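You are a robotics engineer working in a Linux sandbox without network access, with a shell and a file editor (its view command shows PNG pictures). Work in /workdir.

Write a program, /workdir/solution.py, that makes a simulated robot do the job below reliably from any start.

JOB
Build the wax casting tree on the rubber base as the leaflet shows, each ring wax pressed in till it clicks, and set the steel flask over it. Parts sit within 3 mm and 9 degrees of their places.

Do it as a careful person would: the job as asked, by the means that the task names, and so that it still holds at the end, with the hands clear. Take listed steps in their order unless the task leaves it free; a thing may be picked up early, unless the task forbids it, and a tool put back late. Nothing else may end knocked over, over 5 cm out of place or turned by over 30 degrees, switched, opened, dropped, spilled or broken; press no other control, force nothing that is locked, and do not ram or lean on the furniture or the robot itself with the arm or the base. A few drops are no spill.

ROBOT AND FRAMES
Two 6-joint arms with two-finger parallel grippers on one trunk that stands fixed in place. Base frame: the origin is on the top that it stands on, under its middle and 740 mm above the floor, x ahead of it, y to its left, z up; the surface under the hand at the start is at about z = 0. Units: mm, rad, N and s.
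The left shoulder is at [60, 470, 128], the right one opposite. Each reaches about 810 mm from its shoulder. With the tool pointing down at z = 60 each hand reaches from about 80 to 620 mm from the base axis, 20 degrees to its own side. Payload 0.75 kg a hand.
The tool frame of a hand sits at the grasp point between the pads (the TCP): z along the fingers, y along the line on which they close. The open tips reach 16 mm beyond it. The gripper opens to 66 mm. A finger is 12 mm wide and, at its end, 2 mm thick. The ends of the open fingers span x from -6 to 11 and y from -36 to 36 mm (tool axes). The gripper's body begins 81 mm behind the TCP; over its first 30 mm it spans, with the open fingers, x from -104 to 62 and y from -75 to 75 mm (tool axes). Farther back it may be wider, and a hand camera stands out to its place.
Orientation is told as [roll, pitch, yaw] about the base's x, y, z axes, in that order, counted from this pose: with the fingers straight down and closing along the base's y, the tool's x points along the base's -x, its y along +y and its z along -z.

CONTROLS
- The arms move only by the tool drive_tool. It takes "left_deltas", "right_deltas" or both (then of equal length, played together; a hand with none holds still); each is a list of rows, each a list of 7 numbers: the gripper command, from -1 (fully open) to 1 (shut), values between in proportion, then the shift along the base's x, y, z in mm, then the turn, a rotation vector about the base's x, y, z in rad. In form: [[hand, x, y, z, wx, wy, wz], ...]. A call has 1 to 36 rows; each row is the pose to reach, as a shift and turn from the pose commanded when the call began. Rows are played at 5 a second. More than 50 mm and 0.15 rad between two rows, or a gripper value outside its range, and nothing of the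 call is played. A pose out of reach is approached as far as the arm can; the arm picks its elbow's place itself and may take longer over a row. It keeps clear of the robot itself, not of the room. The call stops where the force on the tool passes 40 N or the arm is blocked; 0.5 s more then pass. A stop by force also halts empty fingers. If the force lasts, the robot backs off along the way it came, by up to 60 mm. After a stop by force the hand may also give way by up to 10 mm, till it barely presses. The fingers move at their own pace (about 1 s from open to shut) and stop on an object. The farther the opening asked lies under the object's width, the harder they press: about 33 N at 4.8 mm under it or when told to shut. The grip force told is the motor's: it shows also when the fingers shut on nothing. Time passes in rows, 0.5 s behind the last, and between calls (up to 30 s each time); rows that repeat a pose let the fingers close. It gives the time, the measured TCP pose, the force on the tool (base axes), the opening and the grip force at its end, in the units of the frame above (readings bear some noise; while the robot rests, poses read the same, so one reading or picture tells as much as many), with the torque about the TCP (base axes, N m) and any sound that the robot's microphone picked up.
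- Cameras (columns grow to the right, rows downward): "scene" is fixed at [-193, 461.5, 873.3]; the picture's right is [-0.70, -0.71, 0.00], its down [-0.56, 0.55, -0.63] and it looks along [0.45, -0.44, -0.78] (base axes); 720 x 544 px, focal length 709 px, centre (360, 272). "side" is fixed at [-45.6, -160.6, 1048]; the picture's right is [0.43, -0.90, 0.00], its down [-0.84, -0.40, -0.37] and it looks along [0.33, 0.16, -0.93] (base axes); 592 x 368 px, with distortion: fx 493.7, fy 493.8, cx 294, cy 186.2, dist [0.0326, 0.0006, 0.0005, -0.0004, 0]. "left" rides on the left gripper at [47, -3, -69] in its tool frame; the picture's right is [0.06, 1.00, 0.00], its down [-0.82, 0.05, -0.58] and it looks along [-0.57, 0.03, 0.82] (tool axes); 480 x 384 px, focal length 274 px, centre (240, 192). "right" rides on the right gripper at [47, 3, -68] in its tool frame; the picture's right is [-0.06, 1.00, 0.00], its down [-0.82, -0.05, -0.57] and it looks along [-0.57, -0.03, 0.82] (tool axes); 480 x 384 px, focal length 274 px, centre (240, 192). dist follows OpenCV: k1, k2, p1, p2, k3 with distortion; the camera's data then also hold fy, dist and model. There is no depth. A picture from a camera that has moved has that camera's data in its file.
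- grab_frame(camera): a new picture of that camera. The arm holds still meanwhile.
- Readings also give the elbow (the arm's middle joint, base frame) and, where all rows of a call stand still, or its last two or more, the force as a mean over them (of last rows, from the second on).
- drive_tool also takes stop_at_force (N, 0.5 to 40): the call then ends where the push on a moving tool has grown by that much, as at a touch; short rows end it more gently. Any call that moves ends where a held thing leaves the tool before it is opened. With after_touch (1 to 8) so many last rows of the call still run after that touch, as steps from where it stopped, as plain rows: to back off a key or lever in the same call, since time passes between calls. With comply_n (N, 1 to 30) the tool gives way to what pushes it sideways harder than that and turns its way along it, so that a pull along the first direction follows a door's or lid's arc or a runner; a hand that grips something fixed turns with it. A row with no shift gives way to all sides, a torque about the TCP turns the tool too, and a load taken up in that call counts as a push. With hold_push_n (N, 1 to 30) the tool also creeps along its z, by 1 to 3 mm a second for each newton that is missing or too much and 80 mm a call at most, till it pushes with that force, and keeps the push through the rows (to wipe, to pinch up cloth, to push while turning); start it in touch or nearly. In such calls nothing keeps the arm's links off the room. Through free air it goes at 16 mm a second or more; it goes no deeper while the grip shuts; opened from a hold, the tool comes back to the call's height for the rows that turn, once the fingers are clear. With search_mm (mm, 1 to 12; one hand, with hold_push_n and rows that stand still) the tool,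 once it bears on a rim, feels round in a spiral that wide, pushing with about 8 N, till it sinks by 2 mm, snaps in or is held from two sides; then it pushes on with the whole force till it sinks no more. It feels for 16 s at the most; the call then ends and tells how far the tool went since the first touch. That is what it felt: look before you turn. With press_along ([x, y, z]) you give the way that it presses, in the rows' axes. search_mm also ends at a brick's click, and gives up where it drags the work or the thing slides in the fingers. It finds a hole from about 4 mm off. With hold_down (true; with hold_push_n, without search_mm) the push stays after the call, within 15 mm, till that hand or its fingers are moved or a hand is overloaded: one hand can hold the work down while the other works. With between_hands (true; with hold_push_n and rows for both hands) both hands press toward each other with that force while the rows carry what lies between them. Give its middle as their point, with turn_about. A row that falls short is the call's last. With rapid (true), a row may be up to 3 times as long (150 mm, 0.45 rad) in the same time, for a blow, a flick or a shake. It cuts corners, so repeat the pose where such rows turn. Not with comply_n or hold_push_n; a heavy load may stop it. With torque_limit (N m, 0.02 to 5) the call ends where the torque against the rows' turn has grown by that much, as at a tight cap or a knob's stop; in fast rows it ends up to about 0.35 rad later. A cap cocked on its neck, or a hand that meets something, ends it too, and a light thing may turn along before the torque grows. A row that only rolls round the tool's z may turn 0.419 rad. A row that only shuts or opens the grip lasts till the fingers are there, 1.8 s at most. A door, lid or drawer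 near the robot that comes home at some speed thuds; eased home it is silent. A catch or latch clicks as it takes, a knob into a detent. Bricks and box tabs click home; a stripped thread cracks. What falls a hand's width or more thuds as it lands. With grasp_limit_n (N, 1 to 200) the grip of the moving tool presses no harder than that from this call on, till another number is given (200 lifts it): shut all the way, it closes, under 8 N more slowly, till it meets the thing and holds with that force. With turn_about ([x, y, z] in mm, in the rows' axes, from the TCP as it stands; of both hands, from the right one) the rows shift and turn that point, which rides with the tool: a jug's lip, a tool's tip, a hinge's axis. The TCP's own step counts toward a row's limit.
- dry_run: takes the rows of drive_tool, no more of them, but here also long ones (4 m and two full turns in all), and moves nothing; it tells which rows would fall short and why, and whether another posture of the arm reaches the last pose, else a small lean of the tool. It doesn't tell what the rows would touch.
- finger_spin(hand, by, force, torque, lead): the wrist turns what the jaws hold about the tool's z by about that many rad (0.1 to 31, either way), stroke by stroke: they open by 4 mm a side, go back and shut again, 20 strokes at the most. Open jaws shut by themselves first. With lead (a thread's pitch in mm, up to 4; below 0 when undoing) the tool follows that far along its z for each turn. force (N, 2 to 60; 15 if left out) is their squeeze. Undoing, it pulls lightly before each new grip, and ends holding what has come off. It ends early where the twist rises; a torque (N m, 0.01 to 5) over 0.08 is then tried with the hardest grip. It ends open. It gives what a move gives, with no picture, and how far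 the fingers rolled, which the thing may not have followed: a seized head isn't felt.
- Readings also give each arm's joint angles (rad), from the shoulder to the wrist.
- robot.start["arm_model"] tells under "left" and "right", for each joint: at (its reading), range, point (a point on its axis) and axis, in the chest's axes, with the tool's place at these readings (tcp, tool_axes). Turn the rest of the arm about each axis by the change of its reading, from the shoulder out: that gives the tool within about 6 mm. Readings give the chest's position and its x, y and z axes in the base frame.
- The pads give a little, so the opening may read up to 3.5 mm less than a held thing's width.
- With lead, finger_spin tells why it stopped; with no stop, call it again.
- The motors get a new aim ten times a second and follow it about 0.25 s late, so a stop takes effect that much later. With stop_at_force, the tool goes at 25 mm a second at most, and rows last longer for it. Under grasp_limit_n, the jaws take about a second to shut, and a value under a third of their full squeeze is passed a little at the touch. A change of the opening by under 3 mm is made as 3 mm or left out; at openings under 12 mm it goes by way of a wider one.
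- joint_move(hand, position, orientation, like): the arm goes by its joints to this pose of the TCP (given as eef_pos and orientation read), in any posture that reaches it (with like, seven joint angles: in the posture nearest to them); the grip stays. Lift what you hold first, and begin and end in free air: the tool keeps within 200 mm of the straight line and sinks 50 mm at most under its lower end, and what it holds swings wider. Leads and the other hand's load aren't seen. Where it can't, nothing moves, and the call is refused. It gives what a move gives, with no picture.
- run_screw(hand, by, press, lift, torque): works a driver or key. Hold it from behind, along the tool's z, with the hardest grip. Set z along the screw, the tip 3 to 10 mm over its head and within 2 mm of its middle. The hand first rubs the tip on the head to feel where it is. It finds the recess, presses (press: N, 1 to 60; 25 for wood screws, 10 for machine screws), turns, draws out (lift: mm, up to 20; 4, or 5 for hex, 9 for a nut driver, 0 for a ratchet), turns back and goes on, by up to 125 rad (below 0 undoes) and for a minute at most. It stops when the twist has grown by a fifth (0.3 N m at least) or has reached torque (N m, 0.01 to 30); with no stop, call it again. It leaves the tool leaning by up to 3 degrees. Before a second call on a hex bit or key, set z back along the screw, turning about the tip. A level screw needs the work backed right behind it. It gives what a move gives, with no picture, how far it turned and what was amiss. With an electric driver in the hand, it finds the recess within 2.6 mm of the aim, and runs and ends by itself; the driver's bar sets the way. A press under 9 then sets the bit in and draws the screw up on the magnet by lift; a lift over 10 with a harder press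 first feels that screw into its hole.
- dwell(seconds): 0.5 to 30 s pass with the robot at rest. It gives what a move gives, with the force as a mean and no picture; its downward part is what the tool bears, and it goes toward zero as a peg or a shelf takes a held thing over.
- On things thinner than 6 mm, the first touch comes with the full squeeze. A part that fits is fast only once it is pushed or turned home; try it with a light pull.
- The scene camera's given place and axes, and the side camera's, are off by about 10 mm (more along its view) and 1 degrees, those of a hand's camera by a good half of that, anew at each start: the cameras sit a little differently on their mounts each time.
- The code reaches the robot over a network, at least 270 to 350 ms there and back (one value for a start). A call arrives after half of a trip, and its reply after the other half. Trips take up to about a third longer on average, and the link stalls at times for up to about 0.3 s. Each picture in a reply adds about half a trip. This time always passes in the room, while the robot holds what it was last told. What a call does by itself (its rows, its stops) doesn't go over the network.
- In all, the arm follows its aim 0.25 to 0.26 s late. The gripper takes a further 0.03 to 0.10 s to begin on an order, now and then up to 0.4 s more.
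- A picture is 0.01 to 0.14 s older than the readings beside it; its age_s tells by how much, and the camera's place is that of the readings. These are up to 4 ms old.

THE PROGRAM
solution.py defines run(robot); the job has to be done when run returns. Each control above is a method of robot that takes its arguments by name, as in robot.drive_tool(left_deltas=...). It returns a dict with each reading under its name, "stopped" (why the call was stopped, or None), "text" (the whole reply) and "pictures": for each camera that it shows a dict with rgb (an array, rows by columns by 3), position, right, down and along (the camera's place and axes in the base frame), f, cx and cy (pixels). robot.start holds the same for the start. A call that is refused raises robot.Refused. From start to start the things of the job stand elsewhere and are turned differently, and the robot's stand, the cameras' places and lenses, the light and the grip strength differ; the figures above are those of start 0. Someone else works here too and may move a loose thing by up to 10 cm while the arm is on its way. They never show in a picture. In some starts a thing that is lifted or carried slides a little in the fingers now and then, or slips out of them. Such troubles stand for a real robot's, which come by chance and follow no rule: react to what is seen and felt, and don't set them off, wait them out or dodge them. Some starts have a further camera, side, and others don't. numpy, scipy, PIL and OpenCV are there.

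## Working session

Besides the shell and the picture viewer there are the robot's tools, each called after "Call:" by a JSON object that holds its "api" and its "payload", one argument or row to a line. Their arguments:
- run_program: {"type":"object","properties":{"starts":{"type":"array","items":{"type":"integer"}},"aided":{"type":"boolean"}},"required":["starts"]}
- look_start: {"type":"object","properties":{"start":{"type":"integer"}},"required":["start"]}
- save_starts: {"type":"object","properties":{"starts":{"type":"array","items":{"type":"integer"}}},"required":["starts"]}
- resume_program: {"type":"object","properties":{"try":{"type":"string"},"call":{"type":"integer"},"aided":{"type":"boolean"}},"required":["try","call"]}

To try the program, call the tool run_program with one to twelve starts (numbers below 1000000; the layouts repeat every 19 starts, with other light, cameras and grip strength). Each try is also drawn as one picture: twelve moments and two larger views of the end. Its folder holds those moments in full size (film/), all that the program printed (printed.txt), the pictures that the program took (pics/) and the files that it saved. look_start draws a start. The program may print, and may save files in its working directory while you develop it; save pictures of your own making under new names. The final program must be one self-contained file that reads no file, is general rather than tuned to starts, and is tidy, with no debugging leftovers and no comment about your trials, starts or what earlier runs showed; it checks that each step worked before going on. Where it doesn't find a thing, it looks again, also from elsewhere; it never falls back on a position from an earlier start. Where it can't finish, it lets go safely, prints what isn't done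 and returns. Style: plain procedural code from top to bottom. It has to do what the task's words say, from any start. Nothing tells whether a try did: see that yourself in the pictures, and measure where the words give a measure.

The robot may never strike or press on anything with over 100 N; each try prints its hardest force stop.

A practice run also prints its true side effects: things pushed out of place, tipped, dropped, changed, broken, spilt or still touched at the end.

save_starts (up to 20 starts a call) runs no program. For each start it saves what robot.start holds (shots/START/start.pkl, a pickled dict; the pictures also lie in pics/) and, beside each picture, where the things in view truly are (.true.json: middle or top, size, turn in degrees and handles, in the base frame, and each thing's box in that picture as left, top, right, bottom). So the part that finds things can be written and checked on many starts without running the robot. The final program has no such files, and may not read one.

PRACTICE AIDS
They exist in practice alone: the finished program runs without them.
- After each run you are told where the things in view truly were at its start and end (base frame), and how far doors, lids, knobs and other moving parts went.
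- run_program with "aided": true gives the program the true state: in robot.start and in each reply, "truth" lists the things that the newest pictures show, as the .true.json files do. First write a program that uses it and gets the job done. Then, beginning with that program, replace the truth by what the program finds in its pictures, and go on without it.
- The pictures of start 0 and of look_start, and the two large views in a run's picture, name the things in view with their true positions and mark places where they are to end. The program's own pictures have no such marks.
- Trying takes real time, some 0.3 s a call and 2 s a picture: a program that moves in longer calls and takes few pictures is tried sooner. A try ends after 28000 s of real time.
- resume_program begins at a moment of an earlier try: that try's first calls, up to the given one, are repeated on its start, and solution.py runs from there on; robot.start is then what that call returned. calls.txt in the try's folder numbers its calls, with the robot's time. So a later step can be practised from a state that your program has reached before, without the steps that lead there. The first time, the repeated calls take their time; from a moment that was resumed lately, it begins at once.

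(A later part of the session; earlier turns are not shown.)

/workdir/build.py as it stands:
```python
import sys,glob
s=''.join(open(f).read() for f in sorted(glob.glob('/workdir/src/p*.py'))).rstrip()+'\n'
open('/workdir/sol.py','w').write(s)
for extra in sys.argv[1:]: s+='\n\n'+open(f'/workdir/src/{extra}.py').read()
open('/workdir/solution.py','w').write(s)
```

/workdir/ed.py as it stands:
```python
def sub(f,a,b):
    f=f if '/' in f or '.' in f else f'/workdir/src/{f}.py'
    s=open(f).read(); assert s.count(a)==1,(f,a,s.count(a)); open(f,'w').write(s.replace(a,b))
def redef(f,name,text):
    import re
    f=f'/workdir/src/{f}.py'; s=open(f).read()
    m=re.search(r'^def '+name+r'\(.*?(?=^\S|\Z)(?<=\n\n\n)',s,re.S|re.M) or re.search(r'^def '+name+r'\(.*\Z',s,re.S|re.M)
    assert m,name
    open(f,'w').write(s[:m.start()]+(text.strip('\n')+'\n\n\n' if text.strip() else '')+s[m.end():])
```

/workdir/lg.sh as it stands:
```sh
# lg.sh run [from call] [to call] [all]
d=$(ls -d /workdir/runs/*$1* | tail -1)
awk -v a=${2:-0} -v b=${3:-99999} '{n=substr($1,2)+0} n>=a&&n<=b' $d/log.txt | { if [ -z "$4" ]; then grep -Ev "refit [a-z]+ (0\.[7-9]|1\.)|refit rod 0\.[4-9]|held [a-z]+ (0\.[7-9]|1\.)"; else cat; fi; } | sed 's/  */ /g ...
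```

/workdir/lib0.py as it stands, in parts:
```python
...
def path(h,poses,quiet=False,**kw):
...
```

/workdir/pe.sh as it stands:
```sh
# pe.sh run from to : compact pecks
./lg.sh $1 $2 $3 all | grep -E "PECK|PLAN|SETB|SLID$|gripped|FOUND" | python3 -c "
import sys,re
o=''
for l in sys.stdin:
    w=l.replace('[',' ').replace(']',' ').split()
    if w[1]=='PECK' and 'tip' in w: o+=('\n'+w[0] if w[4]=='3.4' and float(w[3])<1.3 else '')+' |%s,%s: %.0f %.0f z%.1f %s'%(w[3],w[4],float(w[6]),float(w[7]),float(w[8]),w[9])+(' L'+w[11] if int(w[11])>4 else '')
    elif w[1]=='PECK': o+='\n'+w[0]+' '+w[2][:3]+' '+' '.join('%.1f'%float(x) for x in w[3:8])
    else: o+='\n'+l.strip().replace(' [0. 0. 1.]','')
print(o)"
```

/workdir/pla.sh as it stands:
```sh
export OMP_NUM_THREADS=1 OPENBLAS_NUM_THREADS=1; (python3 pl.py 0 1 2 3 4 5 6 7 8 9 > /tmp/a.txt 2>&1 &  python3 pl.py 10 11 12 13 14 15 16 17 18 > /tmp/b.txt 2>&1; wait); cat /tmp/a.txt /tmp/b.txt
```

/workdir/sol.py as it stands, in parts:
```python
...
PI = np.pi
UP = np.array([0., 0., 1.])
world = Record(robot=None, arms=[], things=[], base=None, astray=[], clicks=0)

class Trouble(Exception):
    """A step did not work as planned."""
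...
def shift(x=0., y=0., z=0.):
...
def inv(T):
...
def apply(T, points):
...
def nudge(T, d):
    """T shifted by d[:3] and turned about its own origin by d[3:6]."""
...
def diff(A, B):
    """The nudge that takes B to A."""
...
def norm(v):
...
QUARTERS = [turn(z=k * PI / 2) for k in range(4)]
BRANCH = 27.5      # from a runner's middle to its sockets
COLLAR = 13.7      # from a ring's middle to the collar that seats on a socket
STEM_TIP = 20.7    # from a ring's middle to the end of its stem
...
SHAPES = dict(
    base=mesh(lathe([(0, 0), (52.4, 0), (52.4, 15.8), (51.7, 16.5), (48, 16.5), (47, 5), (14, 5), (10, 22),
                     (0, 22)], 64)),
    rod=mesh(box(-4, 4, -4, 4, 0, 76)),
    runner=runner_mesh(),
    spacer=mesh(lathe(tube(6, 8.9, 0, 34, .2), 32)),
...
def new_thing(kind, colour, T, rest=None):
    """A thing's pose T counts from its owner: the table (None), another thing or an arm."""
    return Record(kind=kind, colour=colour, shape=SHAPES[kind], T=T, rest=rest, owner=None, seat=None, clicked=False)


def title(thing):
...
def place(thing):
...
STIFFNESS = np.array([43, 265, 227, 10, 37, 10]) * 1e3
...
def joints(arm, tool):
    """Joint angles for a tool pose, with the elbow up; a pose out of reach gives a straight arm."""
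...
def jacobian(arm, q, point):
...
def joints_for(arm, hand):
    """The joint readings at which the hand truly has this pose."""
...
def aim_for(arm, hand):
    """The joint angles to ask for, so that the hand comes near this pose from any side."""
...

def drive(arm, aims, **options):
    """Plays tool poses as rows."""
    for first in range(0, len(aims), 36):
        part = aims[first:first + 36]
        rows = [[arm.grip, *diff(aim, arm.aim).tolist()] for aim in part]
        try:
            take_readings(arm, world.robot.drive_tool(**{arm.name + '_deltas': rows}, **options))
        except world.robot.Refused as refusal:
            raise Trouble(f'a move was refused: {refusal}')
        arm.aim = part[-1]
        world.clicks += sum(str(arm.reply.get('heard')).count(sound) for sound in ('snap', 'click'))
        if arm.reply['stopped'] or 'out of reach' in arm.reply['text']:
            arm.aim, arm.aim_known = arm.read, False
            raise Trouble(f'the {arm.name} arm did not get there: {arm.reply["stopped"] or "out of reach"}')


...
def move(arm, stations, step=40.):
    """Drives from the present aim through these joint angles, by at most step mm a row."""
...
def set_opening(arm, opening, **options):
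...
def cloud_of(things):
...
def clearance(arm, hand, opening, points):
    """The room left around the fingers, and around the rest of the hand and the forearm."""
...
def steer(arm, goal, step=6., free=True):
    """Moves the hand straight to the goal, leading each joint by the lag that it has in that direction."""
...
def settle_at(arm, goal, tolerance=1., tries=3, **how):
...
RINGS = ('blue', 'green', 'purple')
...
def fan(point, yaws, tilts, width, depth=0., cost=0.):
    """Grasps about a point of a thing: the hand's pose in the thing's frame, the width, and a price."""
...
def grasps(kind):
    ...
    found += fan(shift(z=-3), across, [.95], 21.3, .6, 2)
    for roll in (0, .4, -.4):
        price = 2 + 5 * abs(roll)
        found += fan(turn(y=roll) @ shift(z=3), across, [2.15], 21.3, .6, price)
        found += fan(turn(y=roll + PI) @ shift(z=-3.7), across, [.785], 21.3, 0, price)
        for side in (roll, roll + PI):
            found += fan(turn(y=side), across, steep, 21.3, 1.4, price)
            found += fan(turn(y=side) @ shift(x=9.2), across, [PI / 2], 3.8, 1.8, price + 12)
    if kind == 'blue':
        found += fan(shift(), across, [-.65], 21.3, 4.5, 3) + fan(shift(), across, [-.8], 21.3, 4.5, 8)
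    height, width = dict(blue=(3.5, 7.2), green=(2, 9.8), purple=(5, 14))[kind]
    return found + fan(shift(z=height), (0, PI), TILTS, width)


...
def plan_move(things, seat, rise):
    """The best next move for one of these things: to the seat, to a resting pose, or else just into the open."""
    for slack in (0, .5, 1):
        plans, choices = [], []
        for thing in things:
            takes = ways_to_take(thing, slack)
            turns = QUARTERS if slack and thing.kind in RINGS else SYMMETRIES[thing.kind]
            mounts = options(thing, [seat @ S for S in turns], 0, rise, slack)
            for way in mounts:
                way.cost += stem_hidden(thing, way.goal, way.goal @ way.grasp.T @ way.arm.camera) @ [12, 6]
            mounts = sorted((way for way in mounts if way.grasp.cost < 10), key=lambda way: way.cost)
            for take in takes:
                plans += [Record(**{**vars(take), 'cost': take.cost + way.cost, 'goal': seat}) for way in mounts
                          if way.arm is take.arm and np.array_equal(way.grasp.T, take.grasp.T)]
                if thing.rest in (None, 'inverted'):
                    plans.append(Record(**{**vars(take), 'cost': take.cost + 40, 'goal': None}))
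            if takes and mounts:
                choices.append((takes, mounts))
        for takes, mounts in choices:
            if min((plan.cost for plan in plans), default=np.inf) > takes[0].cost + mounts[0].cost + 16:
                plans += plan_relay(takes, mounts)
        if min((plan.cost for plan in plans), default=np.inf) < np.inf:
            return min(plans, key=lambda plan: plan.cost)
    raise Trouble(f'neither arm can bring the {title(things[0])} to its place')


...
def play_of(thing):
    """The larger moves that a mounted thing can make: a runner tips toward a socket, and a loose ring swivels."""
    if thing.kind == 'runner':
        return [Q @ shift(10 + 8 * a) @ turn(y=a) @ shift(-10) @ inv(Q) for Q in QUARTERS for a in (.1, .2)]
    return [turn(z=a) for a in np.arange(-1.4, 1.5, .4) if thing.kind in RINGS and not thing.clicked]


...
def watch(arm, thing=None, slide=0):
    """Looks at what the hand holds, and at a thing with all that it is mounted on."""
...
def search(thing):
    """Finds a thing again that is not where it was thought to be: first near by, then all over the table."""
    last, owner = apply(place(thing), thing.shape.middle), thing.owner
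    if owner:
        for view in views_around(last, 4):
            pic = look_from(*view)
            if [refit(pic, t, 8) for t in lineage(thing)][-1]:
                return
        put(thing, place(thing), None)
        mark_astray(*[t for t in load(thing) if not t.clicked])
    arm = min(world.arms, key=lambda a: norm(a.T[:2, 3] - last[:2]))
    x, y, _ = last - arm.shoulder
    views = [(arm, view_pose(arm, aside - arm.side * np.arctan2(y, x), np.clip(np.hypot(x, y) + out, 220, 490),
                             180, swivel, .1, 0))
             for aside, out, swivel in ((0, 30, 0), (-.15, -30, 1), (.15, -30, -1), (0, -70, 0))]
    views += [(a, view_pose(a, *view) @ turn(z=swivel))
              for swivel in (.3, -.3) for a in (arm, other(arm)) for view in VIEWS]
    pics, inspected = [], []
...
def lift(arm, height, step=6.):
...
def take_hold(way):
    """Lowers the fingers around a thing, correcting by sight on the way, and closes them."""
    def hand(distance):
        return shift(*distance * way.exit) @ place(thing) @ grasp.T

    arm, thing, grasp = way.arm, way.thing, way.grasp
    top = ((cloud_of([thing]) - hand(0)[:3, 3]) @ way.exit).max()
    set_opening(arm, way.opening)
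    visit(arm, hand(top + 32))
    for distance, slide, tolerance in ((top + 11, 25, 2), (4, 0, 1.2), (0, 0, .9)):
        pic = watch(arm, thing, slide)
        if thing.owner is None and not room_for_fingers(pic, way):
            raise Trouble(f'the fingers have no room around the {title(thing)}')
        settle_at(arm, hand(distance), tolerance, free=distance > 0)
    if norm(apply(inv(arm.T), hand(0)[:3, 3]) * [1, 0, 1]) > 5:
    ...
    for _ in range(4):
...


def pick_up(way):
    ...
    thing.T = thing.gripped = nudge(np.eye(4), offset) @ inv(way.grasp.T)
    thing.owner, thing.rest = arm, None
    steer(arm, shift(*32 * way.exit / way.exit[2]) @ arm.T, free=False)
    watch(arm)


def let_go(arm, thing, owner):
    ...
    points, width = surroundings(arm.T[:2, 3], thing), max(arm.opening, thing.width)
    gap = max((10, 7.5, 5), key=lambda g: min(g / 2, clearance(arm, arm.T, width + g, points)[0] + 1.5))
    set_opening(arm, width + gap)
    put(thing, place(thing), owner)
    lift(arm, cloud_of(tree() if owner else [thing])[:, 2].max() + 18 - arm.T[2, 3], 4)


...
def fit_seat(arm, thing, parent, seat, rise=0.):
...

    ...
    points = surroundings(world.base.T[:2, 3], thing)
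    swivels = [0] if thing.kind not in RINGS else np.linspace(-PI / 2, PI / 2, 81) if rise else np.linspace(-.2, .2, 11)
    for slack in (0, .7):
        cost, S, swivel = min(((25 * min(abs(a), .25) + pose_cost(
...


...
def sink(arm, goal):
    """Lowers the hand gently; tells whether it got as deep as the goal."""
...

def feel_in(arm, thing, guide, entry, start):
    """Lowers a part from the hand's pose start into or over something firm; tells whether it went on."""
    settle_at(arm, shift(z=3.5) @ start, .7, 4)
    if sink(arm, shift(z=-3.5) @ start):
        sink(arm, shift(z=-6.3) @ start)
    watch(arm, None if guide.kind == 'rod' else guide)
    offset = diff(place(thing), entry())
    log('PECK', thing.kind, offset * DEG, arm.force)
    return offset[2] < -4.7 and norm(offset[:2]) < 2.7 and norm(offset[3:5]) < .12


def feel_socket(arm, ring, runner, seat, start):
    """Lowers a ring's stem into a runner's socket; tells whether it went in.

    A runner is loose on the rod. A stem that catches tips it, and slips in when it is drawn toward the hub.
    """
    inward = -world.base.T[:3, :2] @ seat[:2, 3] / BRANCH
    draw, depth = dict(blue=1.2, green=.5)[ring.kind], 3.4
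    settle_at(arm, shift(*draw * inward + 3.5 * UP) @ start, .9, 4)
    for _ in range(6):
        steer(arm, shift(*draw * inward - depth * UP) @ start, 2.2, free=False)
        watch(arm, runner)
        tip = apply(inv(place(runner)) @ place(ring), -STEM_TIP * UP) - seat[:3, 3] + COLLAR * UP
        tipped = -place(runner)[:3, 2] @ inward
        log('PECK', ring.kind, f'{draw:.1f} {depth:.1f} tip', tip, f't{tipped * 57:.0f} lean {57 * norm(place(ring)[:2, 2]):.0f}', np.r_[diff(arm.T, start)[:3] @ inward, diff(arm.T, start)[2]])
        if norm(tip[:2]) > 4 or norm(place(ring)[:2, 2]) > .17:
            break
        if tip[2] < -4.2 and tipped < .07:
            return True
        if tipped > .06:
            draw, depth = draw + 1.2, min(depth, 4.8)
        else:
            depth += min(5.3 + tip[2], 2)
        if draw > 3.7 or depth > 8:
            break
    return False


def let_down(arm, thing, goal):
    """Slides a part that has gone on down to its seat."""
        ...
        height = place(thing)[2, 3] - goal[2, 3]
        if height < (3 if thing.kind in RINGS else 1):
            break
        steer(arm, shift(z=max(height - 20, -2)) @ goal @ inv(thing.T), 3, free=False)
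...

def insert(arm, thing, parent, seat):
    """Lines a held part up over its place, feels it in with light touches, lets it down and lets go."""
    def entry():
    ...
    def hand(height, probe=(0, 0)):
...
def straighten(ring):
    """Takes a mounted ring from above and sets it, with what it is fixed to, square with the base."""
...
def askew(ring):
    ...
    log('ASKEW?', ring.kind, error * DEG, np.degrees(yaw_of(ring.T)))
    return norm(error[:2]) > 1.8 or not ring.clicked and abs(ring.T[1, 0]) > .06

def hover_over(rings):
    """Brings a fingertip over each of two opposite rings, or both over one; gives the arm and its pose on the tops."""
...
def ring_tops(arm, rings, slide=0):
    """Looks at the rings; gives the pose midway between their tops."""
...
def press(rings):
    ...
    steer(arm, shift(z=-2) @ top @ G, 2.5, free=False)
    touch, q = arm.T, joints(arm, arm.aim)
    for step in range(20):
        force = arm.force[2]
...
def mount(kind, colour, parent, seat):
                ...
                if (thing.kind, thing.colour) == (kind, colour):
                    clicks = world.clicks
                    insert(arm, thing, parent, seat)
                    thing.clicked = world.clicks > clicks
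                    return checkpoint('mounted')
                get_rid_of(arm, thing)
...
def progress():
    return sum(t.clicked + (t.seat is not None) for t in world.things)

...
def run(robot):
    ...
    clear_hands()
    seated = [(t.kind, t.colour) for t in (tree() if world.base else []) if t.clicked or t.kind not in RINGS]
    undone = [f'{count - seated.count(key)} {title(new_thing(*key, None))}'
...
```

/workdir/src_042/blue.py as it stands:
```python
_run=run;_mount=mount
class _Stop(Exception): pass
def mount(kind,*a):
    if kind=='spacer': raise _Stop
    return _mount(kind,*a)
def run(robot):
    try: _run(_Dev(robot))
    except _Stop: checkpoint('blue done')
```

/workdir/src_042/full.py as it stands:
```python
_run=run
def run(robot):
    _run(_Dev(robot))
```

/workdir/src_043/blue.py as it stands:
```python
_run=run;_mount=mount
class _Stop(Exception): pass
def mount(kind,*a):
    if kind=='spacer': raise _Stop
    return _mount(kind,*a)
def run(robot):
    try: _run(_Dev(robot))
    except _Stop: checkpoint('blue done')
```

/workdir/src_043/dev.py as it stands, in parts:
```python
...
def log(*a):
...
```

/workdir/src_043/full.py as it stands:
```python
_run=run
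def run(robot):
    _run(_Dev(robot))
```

```bash
cd /workdir && for s in 41 44 49 50; do echo "== $s"; ./pe.sh 043_start$s 0 9999 | grep -v -E "gripped|PLAN (rod|runner|spacer|flask)" | cut -c1-190; done; cat t29.py
```

```text
== 41

#73 rod -0.1 0.2 -6.5 0.1 0.0
#99 run 0.1 0.5 -7.4 1.3 0.2
#105 PLAN blue left 10 None [130.82 -56.65 46.74] 21.3 [0. 0.25 -0.97]
#124 |1.2,3.4: 0 -1 z-5.0 t0
#127 PLAN blue left 19 None [166.99 -68.47 46.52] 7.2 [0.25 -0. -0.97]
#149 |1.2,3.4: 0 -1 z-5.3 t0
#152 PLAN blue left 20 None [117.14 -93.84 47.01] 7.2 [-0. 0. -1.]
#175 |1.2,3.4: 2 -1 z-0.1 t12 |2.4,3.4: 2 0 z-0.6 t4 |3.6,3.4: 3 -0 z-0.6 t5
#186 |1.2,3.4: 0 1 z-5.7 t-0
#189 PLAN blue left 17 None [154.39 -105.76 47.01] 21.3 [-0. -0.25 -0.97]
#209 |1.2,3.4: -0 0 z-2.6 t1 |1.2,5.4: -0 0 z-2.8 t2 |1.2,7.4: -0 -1 z-7.0 t-0
#274 spa -0.1 -0.2 -5.8 -0.1 -0.0
#304 run 0.1 -0.6 -7.2 -0.5 0.1
#309 PLAN green right 21 lying [320. -400. 4.5] 21.3 [-0. -1. -0.]
#313 SETBACK the green ring does not show where it was
#317 FOUND green lying [328.14 -228.57 4.5 ]
#317 PLAN green right 21 lying [300. -400. 4.5] 21.3 [-0. -1. -0.]
#336 PLAN green right 17 None [128.99 -56.01 92.78] 21.3 [-0. -0.81 -0.58]
#356 |0.5,3.4: 1 -0 z-3.7 t1 |0.5,5.0: 0 1 z-4.4 t1
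#361 PLAN green right 22 lying [400. -400. 4.5] 21.3 [-0. -1. -0.]
#379 PLAN green right 17 None [166.36 -70.45 92.69] 21.3 [-0. -0.81 -0.58]
#401 |0.5,3.4: -1 0 z-3.4 t-0 |0.5,5.3: -0 1 z-5.4 t-0
#406 PLAN green right 20 lying [380. -380. 4.5] 21.3 [-0. -1. -0.]
#425 PLAN green right 16 None [116.97 -94.37 92.49] 21.3 [-0. -0.81 -0.58]
#445 |0.5,3.4: 1 1 z-2.6 t-0 |0.5,5.4: 1 1 z-4.3 t-0
#450 PLAN green right 27 lying [340. -360. 4.5] 21.3 [-0.13 -0.95 0.3 ]
#470 PLAN green right 16 None [153.84 -107.82 92.13] 21.3 [-0. -0.81 -0.58]
#489 |0.5,3.4: 0 1 z-2.1 t-0 |0.5,5.4: 0 1 z-4.2 t-0 |0.5,6.5: 1 1 z-5.8 t0
#567 PLAN purple right 25 lying [40. -220. 5.4] 21.3 [-0. -1. -0.]
#587 PLAN purple right 19 None [142.1 -80.46 94.06] 21.3 [-0. -0.81 -0.58]
#611 pur 0.2 1.2 -3.8 1.2 0.3
#620 pur 0.5 0.9 -3.7 1.0 0.2
#630 pur 0.9 1.4 -3.6 0.9 0.0
#642 pur -0.2 2.6 -3.6 1.3 0.1
#651 pur 0.2 0.3 -5.4 0.4 0.2
#672 SETBACK the purple ring does not show where it was
#725 fla 0.0 -0.2 -8.4 -0.2 0.0
== 44

#73 rod -0.2 0.3 -5.7 -0.1 0.1
#100 run 0.4 0.2 -7.1 0.4 -0.2
#106 PLAN blue left 12 None [320.49 -2.54 47.8 ] 21.3 [0. 0. -1.]
#127 |1.2,3.4: -1 -1 z-2.5 t2 |1.2,5.4: -0 -0 z-4.1 t0 |1.2,6.6: -0 -1 z-6.9 t0
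#134 PLAN blue left 21 None [295.31 -32.47 47.48] 7.2 [0.25 -0. -0.97]
#156 |1.2,3.4: -0 -1 z-2.5 t0 |1.2,5.4: -1 -1 z-5.6 t0
#161 PLAN blue left 12 None [289.35 23.78 47.47] 7.2 [-0.48 0. -0.88]
#182 |1.2,3.4: 0 -0 z-3.4 t1 |1.2,5.3: -0 -0 z-5.6 t0
#187 PLAN blue left 9 None [264.87 -5.7 46.68] 21.3 [0. 0.25 -0.97]
#209 |1.2,3.4: -0 1 z-3.3 t-0 |1.2,5.4: -0 0 z-5.5 t1
#316 spa 0.1 -0.2 -5.2 -0.2 0.3
#343 run 0.6 -0.9 -0.9 0.0 -0.1
#352 run -0.4 0.5 -7.0 0.4 0.4
#356 PLAN green right 16 None [319.62 -2.6 93.8 ] 21.3 [-0. -0.81 -0.58]
#378 |0.5,3.4: -1 1 z-3.7 t2 L6 |0.5,5.0: -2 1 z-3.6 t4 L6 |1.7,4.8: -1 1 z-4.0 t4 L6 |2.9,4.8: -2 1 z-3.8 t3 L6 |2.9,6.3: -2 1 z-3.8 t6 L6
#392 |0.5,3.4: 1 -0 z-3.1 t1 |0.5,5.4: 1 1 z-4.2 t2
#397 PLAN green right 16 None [294.79 -32.5 93.64] 21.3 [-0. -0.81 -0.58]
#419 |0.5,3.4: -1 0 z-3.6 t-1 |0.5,5.1: -1 1 z-4.2 t-0
#424 PLAN green right 19 None [289.46 22.63 93.41] 21.3 [-0. -0.81 -0.58]
#428 SETBACK the green ring does not show where it was
#432 FOUND green lying [297.5 -403.02 4.5 ]
#432 PLAN green right 18 None [289.46 22.63 93.41] 21.3 [-0. -0.81 -0.58]
#455 |0.5,3.4: 1 -0 z-3.3 t0 |0.5,5.4: 0 1 z-2.8 t-0 |0.5,7.4: -0 1 z-6.3 t-0
#462 PLAN green right 24 lying [120. -160. 4.5] 21.3 [-0. -0.95 0.32]
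#481 PLAN green right 17 None [265.26 -7.31 92.94] 21.3 [-0. -0.81 -0.58]
#504 |0.5,3.4: -1 1 z-3.2 t0
#506 SLID |0.5,5.4: -1 2 z-1.8 t1 L5 |0.5,7.4: -1 2 z-4.2 t1 L5
#515 |0.5,3.4: -0 1 z-1.8 t0 |0.5,5.4: -0 2 z-4.4 t0
#572 PLAN purple right 25 lying [180. -120. 5.4] 21.3 [-0. -1. -0.]
#592 PLAN purple left 20 None [294.48 -3.3 94.85] 21.3 [-0. -0.81 -0.58]
#618 pur 0.6 -0.3 -5.1 -0.1 0.0
#693 fla -0.8 -0.8 -5.8 -0.2 0.2
== 49

#70 rod -0.3 0.5 -7.2 0.1 0.0
#95 run 0.3 0.1 -5.1 0.0 0.2
#101 PLAN blue left 12 None [334.53 -3.91 47.57] 7.2 [-0.48 0. -0.88]
#122 |1.2,3.4: -1 -0 z-1.4 t4 |2.4,3.4: -0 -0 z-2.1 t-0 |2.4,5.4: -0 -0 z-5.1 t-0
#129 PLAN blue left 20 None [300.39 -19.27 47.55] 7.2 [0.25 -0. -0.97]
#151 |1.2,3.4: -0 -1 z-2.5 t-0 |1.2,5.4: 1 -1 z-4.5 t-0
#156 PLAN blue left 11 None [317.42 30.84 47.57] 7.2 [0.48 0. -0.88]
#176 |1.2,3.4: 1 0 z-2.0 t4 |2.4,3.4: 0 0 z-2.4 t4 |3.6,3.4: 0 0 z-2.4 t3 |3.6,5.4: 1 0 z-2.6 t4
#189 |1.2,3.4: 2 0 z-2.2 t2 |1.2,5.4: -1 -1 z-5.8 t1
#194 PLAN blue left 11 None [282.97 13.84 47.68] 21.3 [-0. -0.25 -0.97]
#215 |1.2,3.4: -0 2 z-3.0 t-0 |1.2,5.4: -0 1 z-4.2 t-0
#362 spa -0.4 -0.5 -6.9 0.1 -0.1
#392 run 0.1 0.1 -5.4 0.3 0.0
#396 PLAN green left 17 None [334.74 -4.65 93.62] 21.3 [-0. -0.81 -0.58]
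#415 |0.5,3.4: -0 -0 z-3.2 t3 |0.5,5.4: -0 1 z-4.2 t3 |0.5,6.5: -0 1 z-7.3 t1
#422 PLAN green right 18 None [298.88 -21.14 93.37] 21.3 [-0. -0.81 -0.58]
#446 |0.5,3.4: -0 1 z-4.7 t0
#449 PLAN green left 22 lying [80. 180. 4.5] 21.3 [0. -1. 0.]
#470 PLAN green left 16 None [315.31 29.44 93.51] 21.3 [-0. -0.81 -0.58]
#491 |0.5,3.4: 1 -0 z-3.2 t0 |0.5,5.4: 0 1 z-5.0 t0
#496 PLAN green right 28 lying [320. -280. 4.5] 21.3 [-0. -1. 0.]
#515 PLAN green right 17 None [281.08 13.09 93.12] 21.3 [-0. -0.81 -0.58]
#534 |0.5,3.4: -1 0 z-2.8 t0 |0.5,5.4: -0 0 z-4.1 t0 |0.5,6.6: -0 1 z-5.1 t0
#594 PLAN purple right 34 lying [260. -140. 5.4] 21.3 [-0.13 -0.95 0.3 ]
#614 PLAN purple left 19 None [308.03 2.86 95.57] 21.3 [-0. -0.71 -0.71]
#643 pur 0.0 0.3 -5.0 -0.1 0.8
#722 fla -0.2 -0.5 -8.5 -0.2 0.2
== 50

#69 rod -0.2 -0.9 -6.1 -0.8 0.1
#96 run -0.5 0.9 -7.3 0.7 0.4
#102 PLAN blue left 13 None [344.89 -41.55 47. ] 7.2 [-0.48 0. -0.88]
#122 |1.2,3.4: 0 -0 z-3.8 t0 |1.2,4.9: 0 -0 z-4.1 t0 |1.2,6.1: 0 0 z-4.5 t0
#129 PLAN blue left 23 None [309.46 -56.97 46.73] 7.2 [-0.48 0. -0.88]
#148 |1.2,3.4: 0 0 z-6.2 t-0
#151 PLAN blue left 11 None [329.21 -4.15 47.31] 7.2 [-0.48 0. -0.88]
#170 |1.2,3.4: 0 0 z-3.9 t0 |1.2,4.8: 1 0 z-4.0 t0 |1.2,6.2: -0 0 z-6.0 t-0
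#177 PLAN blue left 10 None [293.78 -21.74 46.9 ] 21.3 [-0. -0.25 -0.97]
#196 |1.2,3.4: 0 1 z-4.6 t1
#216 SETBACK the blue ring does not show where it was
#320 spa -0.5 -0.4 -6.7 -0.1 0.1
#347 run -0.6 0.1 -5.7 0.2 0.2
#351 PLAN green right 18 None [345.55 -42.21 93.09] 21.3 [-0. -0.81 -0.58]
#371 |0.5,3.4: -0 0 z-3.2 t2 |0.5,5.4: -0 1 z-5.8 t1
#376 PLAN green right 21 lying [160. -120. 4.5] 21.3 [0. -1. 0.]
#397 PLAN green right 16 None [309.03 -58.94 92.74] 21.3 [-0. -0.81 -0.58]
#417 |0.5,3.4: -1 -0 z-2.4 t0 |0.5,5.4: -0 0 z-4.2 t0
#422 PLAN green left 25 lying [160. 40. 4.5] 21.3 [0. -1. 0.]
#442 PLAN green left 16 None [328.05 -7.39 92.73] 21.3 [-0. -0.81 -0.58]
#464 |0.5,3.4: -0 0 z-2.9 t0 |0.5,5.4: -0 0 z-4.4 t0
#469 PLAN green right 25 lying [120. -100. 4.5] 21.3 [-0. -0.95 -0.32]
#473 SETBACK the green ring does not show where it was
#479 FOUND green lying [272.47 -460.69 4.5 ]
#479 PLAN green right 21 lying [100. -180. 4.5] 21.3 [-0. -1. -0.]
#497 PLAN green right 16 None [293.39 -23.36 93.23] 21.3 [-0. -0.81 -0.58]
#516 |0.5,3.4: -0 1 z-1.4 t0 |0.5,5.4: -0 1 z-3.8 t0 |0.5,6.9: 0 1 z-5.5 t0
#558 PLAN purple right 25 lying [140. -140. 5.4] 21.3 [0. -1. 0.]
#580 PLAN purple left 18 None [319.33 -32.69 94.29] 21.3 [-0. -0.81 -0.58]
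#604 pur -0.5 0.1 -6.5 0.5 -0.3
#678 fla 0.8 0.1 -7.4 -0.1 -0.1
from dv import *
import io,contextlib,re,collections
R=collections.defaultdict(list)
for d in sorted(sum((glob.glob(f'runs/{r}_*') for r in sys.argv[1:]),[])):
    last=None
    for l in open(d+'/log.txt'):
        w=l.split()
        if len(w)<3: continue
        if w[1]=='PECK': last=(int(w[0][1:]),w[2])
        if w[1]=='SETBACK': last=None
        if w[2]=='mounted' and last and last[1] in('blue','green'):
            pic=load_pic(d[5:],last[0]);h=load(pic.arm)[0];run_=part('runner','orange' if h.kind=='blue' else 'yellow')
            with contextlib.redirect_stdout(io.StringIO()):
                refit_held(pic,h);[refit(pic,t) for t in lineage(run_)]
            tip=apply(place(h),-STEM_TIP*UP);M=min((apply(place(run_),[*s,12]) for s in SOCKETS),key=lambda m:norm(m-tip))
            v=tip-pic.T[:3,3];a=np.r_[v[:2],0]/norm(v[:2]);e=tip-M;out=(M-place(run_)[:3,3])*[1,1,0]/BRANCH
            R[h.kind,round(h.width/14),round(np.degrees(np.arctan2(-v[2],norm(v[:2])))/14)*14].append((e@a,e@np.cross(UP,a),e[2],e@out,d[6:8]+d[14:]))
for k in sorted(R):
    A=np.array([r[:4] for r in R[k]]);print(k,len(A),'mean away,across,z,out',A.mean(0),'sd',A.std(0));
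    if k[0]=='blue': print('   ',' '.join(f'{r[4]}:{r[0]:.1f}' for r in R[k]))
```

```bash
cd /workdir && for s in 41 44 46 49 50 52 53; do echo "== $s"; ./lg.sh 043_start$s 0 9999 all | grep "PECK purple" | head -8 | cut -c1-100; done; ./py sh2.py 1 0 043_start41:611 043_start41:642 043_start41:651 >/dev/null 2>&1; cat sh2.py
```

```text
== 41
#611 PECK purple [0.16 1.21 -3.82 1.17 0.35 0.2 ] [-0.5 -0.2 7.1]
#620 PECK purple [0.52 0.91 -3.71 0.96 0.19 0.17] [1.7 -3.5 6.8]
#630 PECK purple [0.87 1.35 -3.65 0.9 0.04 0.15] [-0.9 0.8 8.4]
#642 PECK purple [-0.25 2.63 -3.58 1.32 0.09 0.07] [-1.1 4.3 4.2]
#651 PECK purple [0.17 0.31 -5.42 0.41 0.17 0.22] [-0.3 1.2 3.6]
== 44
#618 PECK purple [0.57 -0.3 -5.12 -0.06 0.03 -0.2 ] [2.5 -0.4 3.7]
== 46
#648 PECK purple [-0.01 -0.85 -4.19 -0.49 -0.27 0.13] [1. 1.5 4.9]
#660 PECK purple [0.02 -1.38 -3.82 -0.49 -0.31 0.03] [-2.5 6. 2. ]
#670 PECK purple [0.15 -0.38 -4.28 -0.02 0.58 -0.04] [1.8 -2.9 5.4]
#679 PECK purple [-0.08 -0.45 -4.51 0.09 -0.17 0.47] [0.5 1. 4.3]
#691 PECK purple [-0.05 -0.72 -4.38 0.17 0.13 0.1 ] [2. -0.7 4.8]
#703 PECK purple [-0.05 -0.06 -4.09 -0.22 0.07 0.27] [-1.9 5.8 3.5]
#712 PECK purple [-0.38 -0.85 -4.3 0.69 0.31 0.6 ] [-0.9 1.6 4.6]
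#722 PECK purple [0.35 -1.02 -4.02 0.09 -0.04 -0.09] [-1.6 3.3 3.8]
== 49
#643 PECK purple [0. 0.29 -4.96 -0.12 0.77 -0.51] [1.9 -1.3 4.8]
== 50
#604 PECK purple [-0.51 0.09 -6.49 0.48 -0.3 0.37] [-7. 7.4 1.1]
== 52
#651 PECK purple [-0.18 0.6 -6.52 -0.77 0.15 0.25] [0. 0.9 4.4]
== 53
#646 PECK purple [-0.21 -0.78 -6.26 0.58 1.12 0.62] [2.3 1. 4.6]
from dv import *
ims=[]
for f,n in [a.split(':') for a in sys.argv[3:]]:
    f=sorted(glob.glob(f'runs/*{f}'))[-1][5:];n=min(picnums(f),key=lambda m:abs(m-int(n)));pic=load_pic(f,n)
    ims.append(overlay(pic,None,float(sys.argv[1]),(apply(pic.hand,[0,0,10]),int(sys.argv[2])) if int(sys.argv[2]) else None))
mont(ims,'pics/m.png',max(1,min(len(ims),1500//ims[0].shape[1])))
```

View /workdir/pics/m.png

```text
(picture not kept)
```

```bash
cd /workdir && cat > /tmp/e1.py <<'EOF'
import sys; sys.path.insert(0,'/workdir')
from ed import *
redef('p8','feel_in','''
def feel_in(arm, thing, guide, entry, start):
    """Lowers a part from the hand's pose start into or over something firm; tells whether it went on."""
    depth, enough = (5.3, 3.2) if thing.kind in RINGS else (6.3, 4.7)
    settle_at(arm, shift(z=3.5) @ start, .7, 4)
    if sink(arm, shift(z=-3.5) @ start):
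        sink(arm, shift(z=-depth) @ start)
    watch(arm, None if guide.kind == 'rod' else guide)
    offset = diff(place(thing), entry())
    log('PECK', thing.kind, offset * DEG, arm.force)
    return offset[2] < -enough and norm(offset[:2]) < 2.7 and norm(offset[3:5]) < .12
''')
redef('p8','feel_socket','''
def feel_socket(arm, ring, runner, seat, start):
    """Lowers a ring's stem into a runner's socket; tells whether it went in.

    The stem, half hidden by the band, seems to lie a little beyond where it is.
    A runner is loose on the rod: a stem that jams tips it, and slips in when it is drawn toward the hub.
    """
    sight = (place(ring) - arm.T @ arm.camera)[:3, 3] * [1, 1, 0]
    beyond = sight / norm(sight) * (1.3 if ring.width > 15 else .4)
    inward = -world.base.T[:3, :2] @ seat[:2, 3] / BRANCH
    draw, depth = .3, 3.4
    settle_at(arm, shift(*beyond + draw * inward + 3.5 * UP) @ start, .9, 4)
    while draw < 3 and depth < 8:
        steer(arm, shift(*beyond + draw * inward - depth * UP) @ start, 2.2, free=False)
        watch(arm, runner)
        tip = apply(inv(place(runner)), apply(place(ring), -STEM_TIP * UP) - beyond) - seat[:3, 3] + COLLAR * UP
        tipped = -place(runner)[:3, 2] @ inward
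        log('PECK', ring.kind, f'{draw:.1f} {depth:.1f} tip', tip, f't{tipped * 57:.0f} lean {57 * norm(place(ring)[:2, 2]):.0f}', np.r_[diff(arm.T, start)[:3] @ inward, diff(arm.T, start)[2]])
        if norm(tip[:2]) > 4 or norm(place(ring)[:2, 2]) > .17 or tipped > .065 and tip[2] > -1.3:
            break
        if tipped > .065:
            draw, depth = draw + 1, min(depth, 4.8)
        elif tip[2] < (-3 if depth > 6.4 else -4.2):
            return True
        else:
            depth += min(5.3 + tip[2], 2)
    return False
''')
sub('p8',"""        if height < (3 if thing.kind in RINGS else 1):
            break""","""        if height < 1 or thing.kind in RINGS:
            break""")
sub('p8',"""    swivels = [0] if thing.kind not in RINGS else np.linspace(-PI / 2, PI / 2, 81) if rise else np.linspace(-.2, .2, 11)
""","""    limit = min(dict(blue=PI / 2, green=PI / 2, purple=.7).get(thing.kind, 0), PI if rise else .2)
    swivels = np.linspace(-limit, limit, 2 * round(25 * limit) + 1)
""")
sub('p6',"turns = QUARTERS if slack and thing.kind in RINGS else","turns = QUARTERS if slack and thing.kind in ('blue', 'green') else")
sub('p8',"""    gap = max((10, 7.5, 5), key=lambda g: min(g / 2, clearance(arm, arm.T, width + g, points)[0] + 1.5))
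    set_opening(arm, width + gap)
""","""    gaps = np.array([5, 7.5, 10])
    rooms = np.minimum.accumulate([clearance(arm, arm.T, width + gap, points)[0] for gap in gaps])
    set_opening(arm, width + gaps[np.minimum(gaps / 2, rooms + 1.5).argmax()])
""")
sub('p6',"""    if kind == 'blue':
        found += fan(shift(), across, [-.65], 21.3, 4.5, 3) + fan(shift(), across, [-.8], 21.3, 4.5, 8)
""","")
sub('p6',"@ [12, 6]","@ [20, 25]")
EOF
python3 /tmp/e1.py && python3 build.py && N=6 sh pla.sh
```

```text
0 4s RO:l5 RU:l8 BL:[7 -0.50]l12/.5 BL:[7 -0.50]l11/.5 BL:[7 -0.50]l12/.5 BL:[21 -0.25]l9/.3
1 12s RO:l5 RU:l8 BL:[21 -0.25]l9/.3 BL:[7 0.25]l25/.3 BL:[7 -0.50]l11/.5 BL:[21 -0.25]l9/.3
2 3s RO:l5 RU:l8 BL:[7 -0.50]l20/.5 BL:[7 0.25]l25/.3 BL:[7 -0.50]l15/.5 BL:[21 -0.25]l9/.3
3 5s RO:l5 RU:l11/.3 BL:[21 -0.25]l10/.3 BL:[7 0.25]l27/.3 BL:[7 -0.00]l25 BL:[21 0.25]l25/.3
4 14s RO:l5 RU:l8 BL:[21 -0.25]l10/.3 BL:[7 0.50]l27/.5 BL:[7 -0.50]l12/.5 BL:[21 -0.25]l9/.3
5 4s RO:l5 RU:l8 BL:[21 -0.25]l9/.3 BL:[7 -0.50]l11/.5 BL:[7 0.25]l24/.3 BL:[7 -0.50]l13/.5
6 4s RO:l5 RU:l8 BL:[7 -0.50]l13/.5 BL:[7 0.25]l23/.3 BL:[7 -0.50]l12/.5 BL:[21 -0.25]l9/.3
7 12s RO:l5 RU:l8 BL:[21 -0.25]l9/.3 BL:[7 0.25]l27/.3 BL:[7 -0.50]l11/.5 BL:[21 -0.25]l9/.3
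8 4s RO:l5 RU:l9 BL:[21 -0.50]r16/.5 BL:[7 -0.00]l23 BL:[7 -0.25]l19/.3 BL:[21 -0.25]l10/.3
9 5s RO:l5 RU:l8 BL:[21 -0.25]l9/.3 BL:[7 -0.50]l11/.5 BL:[7 0.25]l22/.3 BL:[21 -0.25]l9/.3
10 4s RO:l5 RU:l8 BL:[21 -0.25]l9/.3 BL:[7 -0.50]l12/.5 BL:[7 -0.50]l11/.5 BL:[21 -0.25]l9/.3
11 7s RO:l5 RU:l8 BL:[7 -0.50]l12/.5 BL:[7 0.25]l25/.3 BL:[7 -0.50]l11/.5 BL:[21 -0.25]l10/.3
12 14s RO:l6 RU:l10/.3 BL:[7 -0.50]l14/.5 BL:[7 0.25]l25/.3 BL:[7 -0.50]l13/.5 BL:[21 -0.25]l11/.3
13 4s RO:l5 RU:r8 BL:[21 -0.25]l9/.3 BL:[7 -0.50]l11/.5 BL:[7 -0.50]l11/.5 BL:[7 -0.50]l13/.5
14 26s RO:r12/.5 RU:l11>r8 BL:[21 0.65]r32/.6 BL:[21 0.78]r44/.8 BL:[21 0.78]l38/.8 BL:[21 0.78]l36/.8
15 10s RO:l8/.3 RU:l10/.3 BL:[7 -0.50]l13/.5 BL:[7 0.50]l30/.5 BL:[7 -0.50]l12/.5 BL:[21 -0.50]l15/.5
16 35s RO:r13/.8 RU:l14>r8 BL:[21 0.65]r34/.6 BL:[21 0.78]r43/.8 BL:l44>[21 0.95]r29/.9 BL:l44>[21 0.95]r28/.9
17 12s RO:r10/.5 RU:l15/.3 BL:[21 -0.50]l14/.5 BL:[21 0.78]r36/.8 BL:[21 0.78]r43/.8 BL:[21 0.50]l37/.5
18 16s RO:r12/.5 RU:r8 BL:[21 0.78]r35/.8 BL:[21 0.78]r37/.8 BL:l46>[21 0.95]r30/.9 BL:[7 -0.50]l15/.5
```

```bash
cd /workdir && cat > /tmp/e2.py <<'EOF'
import sys; sys.path.insert(0,'/workdir')
from ed import *
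sub('p1',"astray=[], clicks=0)","astray=[], touched=[])")
sub('p1',"""    return Record(kind=kind, colour=colour, shape=SHAPES[kind], T=T, rest=rest, owner=None, seat=None, clicked=False)""",
"""    return Record(kind=kind, colour=colour, shape=SHAPES[kind], T=T, rest=rest, owner=None, seat=None,
                  clicks=0, presses=0)""")
sub('p3',"""        world.clicks += sum(str(arm.reply.get('heard')).count(sound) for sound in ('snap', 'click'))
""","""        listen(str(arm.reply.get('heard')))
""")
sub('p3',"def drive(arm,",'''def listen(heard):
    """Shares the clicks that were heard out among the things that the fingers work on."""
    clicks = heard.count('snap') + heard.count('click') - heard.count('pop')
    for thing in world.touched:
        thing.clicks = np.clip(thing.clicks + clicks / len(world.touched), 0, 1)


def drive(arm,''')
sub('p7',"and not thing.clicked]","and thing.clicks < 1]")
sub('p7',"if not t.clicked])","if t.clicks < 1])")
sub('p8',"""    top = ((cloud_of([thing]) - hand(0)[:3, 3]) @ way.exit).max()
""","""    top, world.touched = ((cloud_of([thing]) - hand(0)[:3, 3]) @ way.exit).max(), [thing]
""")
sub('p8',"    thing.owner, thing.rest = arm, None\n","    thing.owner, thing.rest, thing.clicks, thing.presses = arm, None, 0, 0\n")
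sub('p8',"or not ring.clicked and abs","or ring.clicks < 1 and abs")
redef('p8','press','''
def clicks_due(rings):
    return int(sum(1 - ring.clicks for ring in rings))


def bear_down(arm, rings):
    """Pushes straight down, harder step by step, till the rings have clicked or the force is at its limit."""
    touch, q, world.touched = arm.T, joints(arm, arm.aim), [ring for ring in rings if ring.clicks < 1]
    for _ in range(22):
        log('PRESS', diff(arm.T, touch) * DEG, arm.force, arm.reply.get('heard'))
        if not clicks_due(rings) or arm.force[2] > 13 + 10 * len(rings) + 1.5 * rings[0].presses:
            break
        drift = diff(touch, arm.T) * [1, 1, 0, 1, 1, 1]
        q = q + .4 * (joints_for(arm, nudge(arm.T, drift)) - joints_for(arm, arm.T))
        q = q - jacobian(arm, q, arm.T[:3, 3])[2] * (3 if arm.force[2] < 30 else 2) / STIFFNESS
        move(arm, [q] * 3)
    move(arm, [aim_for(arm, shift(z=1) @ arm.T)], 4)


def press(rings):
    """Presses rings in till they click. Opposite rings are pressed together, as one alone would tip the runner."""
    if all(ring.clicks == 1 or ring.presses > 3 for ring in rings):
        return
    for attempt in range(4):
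        arm, G = hover_over(rings)
        top = ring_tops(arm, rings, 25)
        crooked = [ring for ring in rings if askew(ring)]
        if not crooked or attempt == 3:
            break
        straighten(crooked[0])
    steer(arm, shift(z=9) @ top @ G)
    top = ring_tops(arm, rings)
    settle_at(arm, shift(z=3.5) @ top @ G, .8, 4)
    world.touched = [ring for ring in rings if ring.clicks < 1]
    for ring in rings:
        ring.presses += 1
    steer(arm, shift(z=-2) @ top @ G, 2.5, free=False)
    bear_down(arm, rings)
    lift(arm, max(100 - top[2, 3], 25))
    if clicks_due(rings):
        raise Trouble(f'a {title(rings[0])} did not click')
    for ring in rings:
        ring.clicks = 1
    ring_tops(arm, rings, 12)
    if askew(rings[0]):
        straighten(rings[0])
''')
sub('p8',"    touch, q, world.touched = arm.T, joints(arm, arm.aim), [ring for ring in rings if ring.clicks < 1]\n","    touch, q = arm.T, joints(arm, arm.aim)\n")
sub('p8',"> 13 + 10 * len(rings) + 1.5 * rings[0].presses","> 12 + 10 * len(rings) + 1.5 * rings[0].presses")
sub('p8',"""                    clicks = world.clicks
                    insert(arm, thing, parent, seat)
                    thing.clicked = world.clicks > clicks
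""","""                    insert(arm, thing, parent, seat)
""")
sub('p8',"sum(t.clicked + (t.seat","sum(t.clicks + (t.seat")
sub('p8',"if t.clicked or t.kind not in RINGS]","if t.clicks == 1 or t.kind not in RINGS]")
EOF
python3 /tmp/e2.py && grep -n "clicked\b" src/p*.py src/blue.py src/dev.py src/full.py dv.py; cat src/dev.py dv.py; grep -h "PRESS.*snap" runs/04[0-3]*/log.txt | sed 's/  */ /g' | awk '{n=NF; while ($n !~ /\]$/) n--; print $n}' | tr -d ']' | sort -n | tr '\n' ' '
```

```text
src/p8.py:324:    """Pushes straight down, harder step by step, till the rings have clicked or the force is at its limit."""
src/dev.py:34:    for t in world.things: t.shape=SHAPES[t.kind];vars(t).setdefault('seat',None);vars(t).setdefault('clicked',False)
import pickle as _pk, time as _tm, os as _os, sys as _sys, glob as _gl
np.set_printoptions(precision=2,suppress=True,linewidth=220)
_sys.path.insert(0,'/workdir');DEG=np.r_[1,1,1,57.3,57.3,57.3]
class _Dev:
    def __init__(s,robot,n=0):
        s.r=robot;s.n=n;s.Refused=robot.Refused;s.start=robot.start;s.truth={};s.t0=_tm.time();s.time=0
        s.f=open('log.txt','w',buffering=1);s.c=open('replies.txt','w',buffering=1);s.note(robot.start)
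    def note(s,rep):
        for t in rep.get('truth') or []: s.truth.setdefault(t['name'],[])
        if rep.get('truth'): s.last_truth=rep['truth']
    def __getattr__(s,name):
        fn=getattr(s.r,name)
        def call(**kw):
            s.n+=1;rep=fn(**kw);s.note(rep);s.time=rep.get('time',s.time)
            if name!='grab_frame':
                h=kw.get('hand') or ('left' if 'left_deltas' in kw else 'right')
                skip=('left_','right_','left joints','right joints','chest','time','pictures','text','truth','stops so')
                extra={k:v for k,v in rep.items() if not k.startswith(skip) and v}
                opt={k:(len(v) if 'deltas' in k else v) for k,v in kw.items() if k not in('position','orientation','like','hand')}
                s.c.write(f"#{s.n} t{rep.get('time')} {name[:5]} {opt} {rep.get(h+'_eef_pos')} F{rep.get(h+'_ft_force')} o{rep.get(h+'_opening')} g{rep.get(h+'_finger_force')} {extra or ''}\n")
            return rep
        return call
def log(*a):
    if world.robot is not None and isinstance(world.robot,_Dev): print(f'#{world.robot.n}',*a,file=world.robot.f)
    else: print(*a)
def _strip():
    for t in world.things: t.shape=None
    s=_pk.dumps({k:v for k,v in vars(world).items() if k!='robot'})
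    for t in world.things: t.shape=SHAPES[t.kind]
    return s
def _unstrip(s):
    vars(world).update(_pk.loads(s))
    if not isinstance(world.astray,list): world.astray=[]
    for t in world.things: t.shape=SHAPES[t.kind];vars(t).setdefault('seat',None);vars(t).setdefault('clicked',False)
    for a in world.arms: vars(a).setdefault('lag',USUAL_LAG.copy());a.owner=None
def checkpoint(tag=''):
    open(f'ck_{world.robot.n}.pkl','wb').write(_strip());log('CHECKPOINT',tag,f'real {_tm.time()-world.robot.t0:.0f}s sim {world.robot.time:.0f}s')
def resume(robot,folder,n):
    _unstrip(open(f'/workdir/runs/{folder}/ck_{n}.pkl','rb').read());sp=part('spacer','red')
    if sp.owner is not None and sp.owner is world.base: sp.owner=part('rod','red');sp.T=sp.seat=shift(z=28)
    world.robot=_Dev(robot,n)
_look=look
def look(arm):
    pic=_look(arm);pic.n=world.robot.n
    _os.makedirs('v',exist_ok=True)
    _pk.dump((arm.name,{k:v for k,v in vars(pic).items() if k not in('arm','luma','chroma','masks','rgb')},cv2.imencode('.png',pic.rgb)[1],_strip(),getattr(world.robot,'__dict__',{}).get('last_truth')),open(f'v/{pic.n}.pkl','wb'))
    return pic
def load_pic(folder,n):
    name,d,png,w,truth=_pk.load(open(f'/workdir/runs/{folder}/v/{n}.pkl','rb'));_unstrip(w)
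    return develop(Record(arm=[a for a in world.arms if a.name==name][0],rgb=cv2.imdecode(png,1),truth=truth,**d))
def find(kind,colour=None): return [t for t in world.things if t.kind==kind and colour in(None,t.colour) and t.owner is None]
def tru(word):
    return [(t['centre'],t.get('yaw'),t.get('tilt')) for t in world.robot.last_truth if word in t['name']]
exec(open('/workdir/sol.py').read()+open('/workdir/src/dev.py').read())
from mont import mont
import glob,sys,time
def picnums(folder): return sorted(int(f.split('/')[-1][:-4]) for f in glob.glob(f'/workdir/runs/{folder}/v/*.pkl'))
def overlay(pic,things=None,scale=1,crop=None):
    im=cv2.resize(pic.rgb,None,fx=scale,fy=scale,interpolation=cv2.INTER_CUBIC)
    items=[(t.shape,place(t),t.colour) for t in (things if things is not None else world.things)]+fingers(pic)
    lab=render(pic,items)
    for k in range(len(items)):
        P,n,l=outline(pic,items,k,lab)
        if len(P):
            for u in ((project(pic,P)+.5)*scale-.5).round().astype(int): im[u[1]:u[1]+1+(scale>2),u[0]:u[0]+1+(scale>2)]=(255,0,255) if items[k][2] not in('purple','red','orange') else (0,255,255)
    if crop is not None:
        c,r=crop;u=project(pic,np.array(c,float)) if len(c)==3 else np.array(c)
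        x,y=(np.clip(u,r,[480-r,384-r])*scale).astype(int);r=int(r*scale);im=im[y-r:y+r,x-r:x+r].copy()
    cv2.putText(im,str(getattr(pic,'n','')),(3,14),0,.5,(255,255,0),1)
    return im
import pickle; unstrip=_unstrip
def misses(pic,thing,reach=2):
    items=[(thing.shape,place(thing),thing.colour)]+neighbours(pic,[thing])
    P,n,l=outline(pic,items,0,render(pic,items))
    if not len(P): return np.zeros((0,3)),np.zeros(0),np.zeros(0)
    u=project(pic,P);e,ok=find_edges(pic,thing.colour,u,n,reach)
    return apply(inv(place(thing)),P)[ok],((e-u)*n).sum(1)[ok],(apply(inv(pic.T),P)[:,2]/pic.f)[ok]
def ck(run,n):
    f=sorted(glob.glob(f'/workdir/runs/*{run}*'))[-1];unstrip(open(f'{f}/ck_{n}.pkl','rb').read())
         11.16 12.28 12.92 13.04 13.27 14.26 14.45 15.63 15.75 16.03 17.16 17.35 17.98 18.17 18.37 18.44 19.38 19.43 19.69 19.86 19.97 19.98 19.99 20.24 20.24 20.28 20.39 20.85 21.11 21.11 21.28 21.29 21.38 21.45 21.68 21.7 21.87 22.12 22.14 22.15 22.21 22.32 22.32 22.37 22.37 22.56 22.92 23.12 23.33 23.34 23.48 23.49 23.67 23.77 23.84 23.86 23.94 23.98 23.99 24.12 24.23 24.37 24.38 24.59 24.63 24.72 24.85 24.93 25.53 25.55 25.55 25.63 25.64 25.81 25.86 25.91 26.15 26.27 26.27 26.34 26.62 26.97 27.03 27.08 27.16 27.47 28.17 29.13 29.27 29.57 29.87 30.82 31.14 31.18 31.65 
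```

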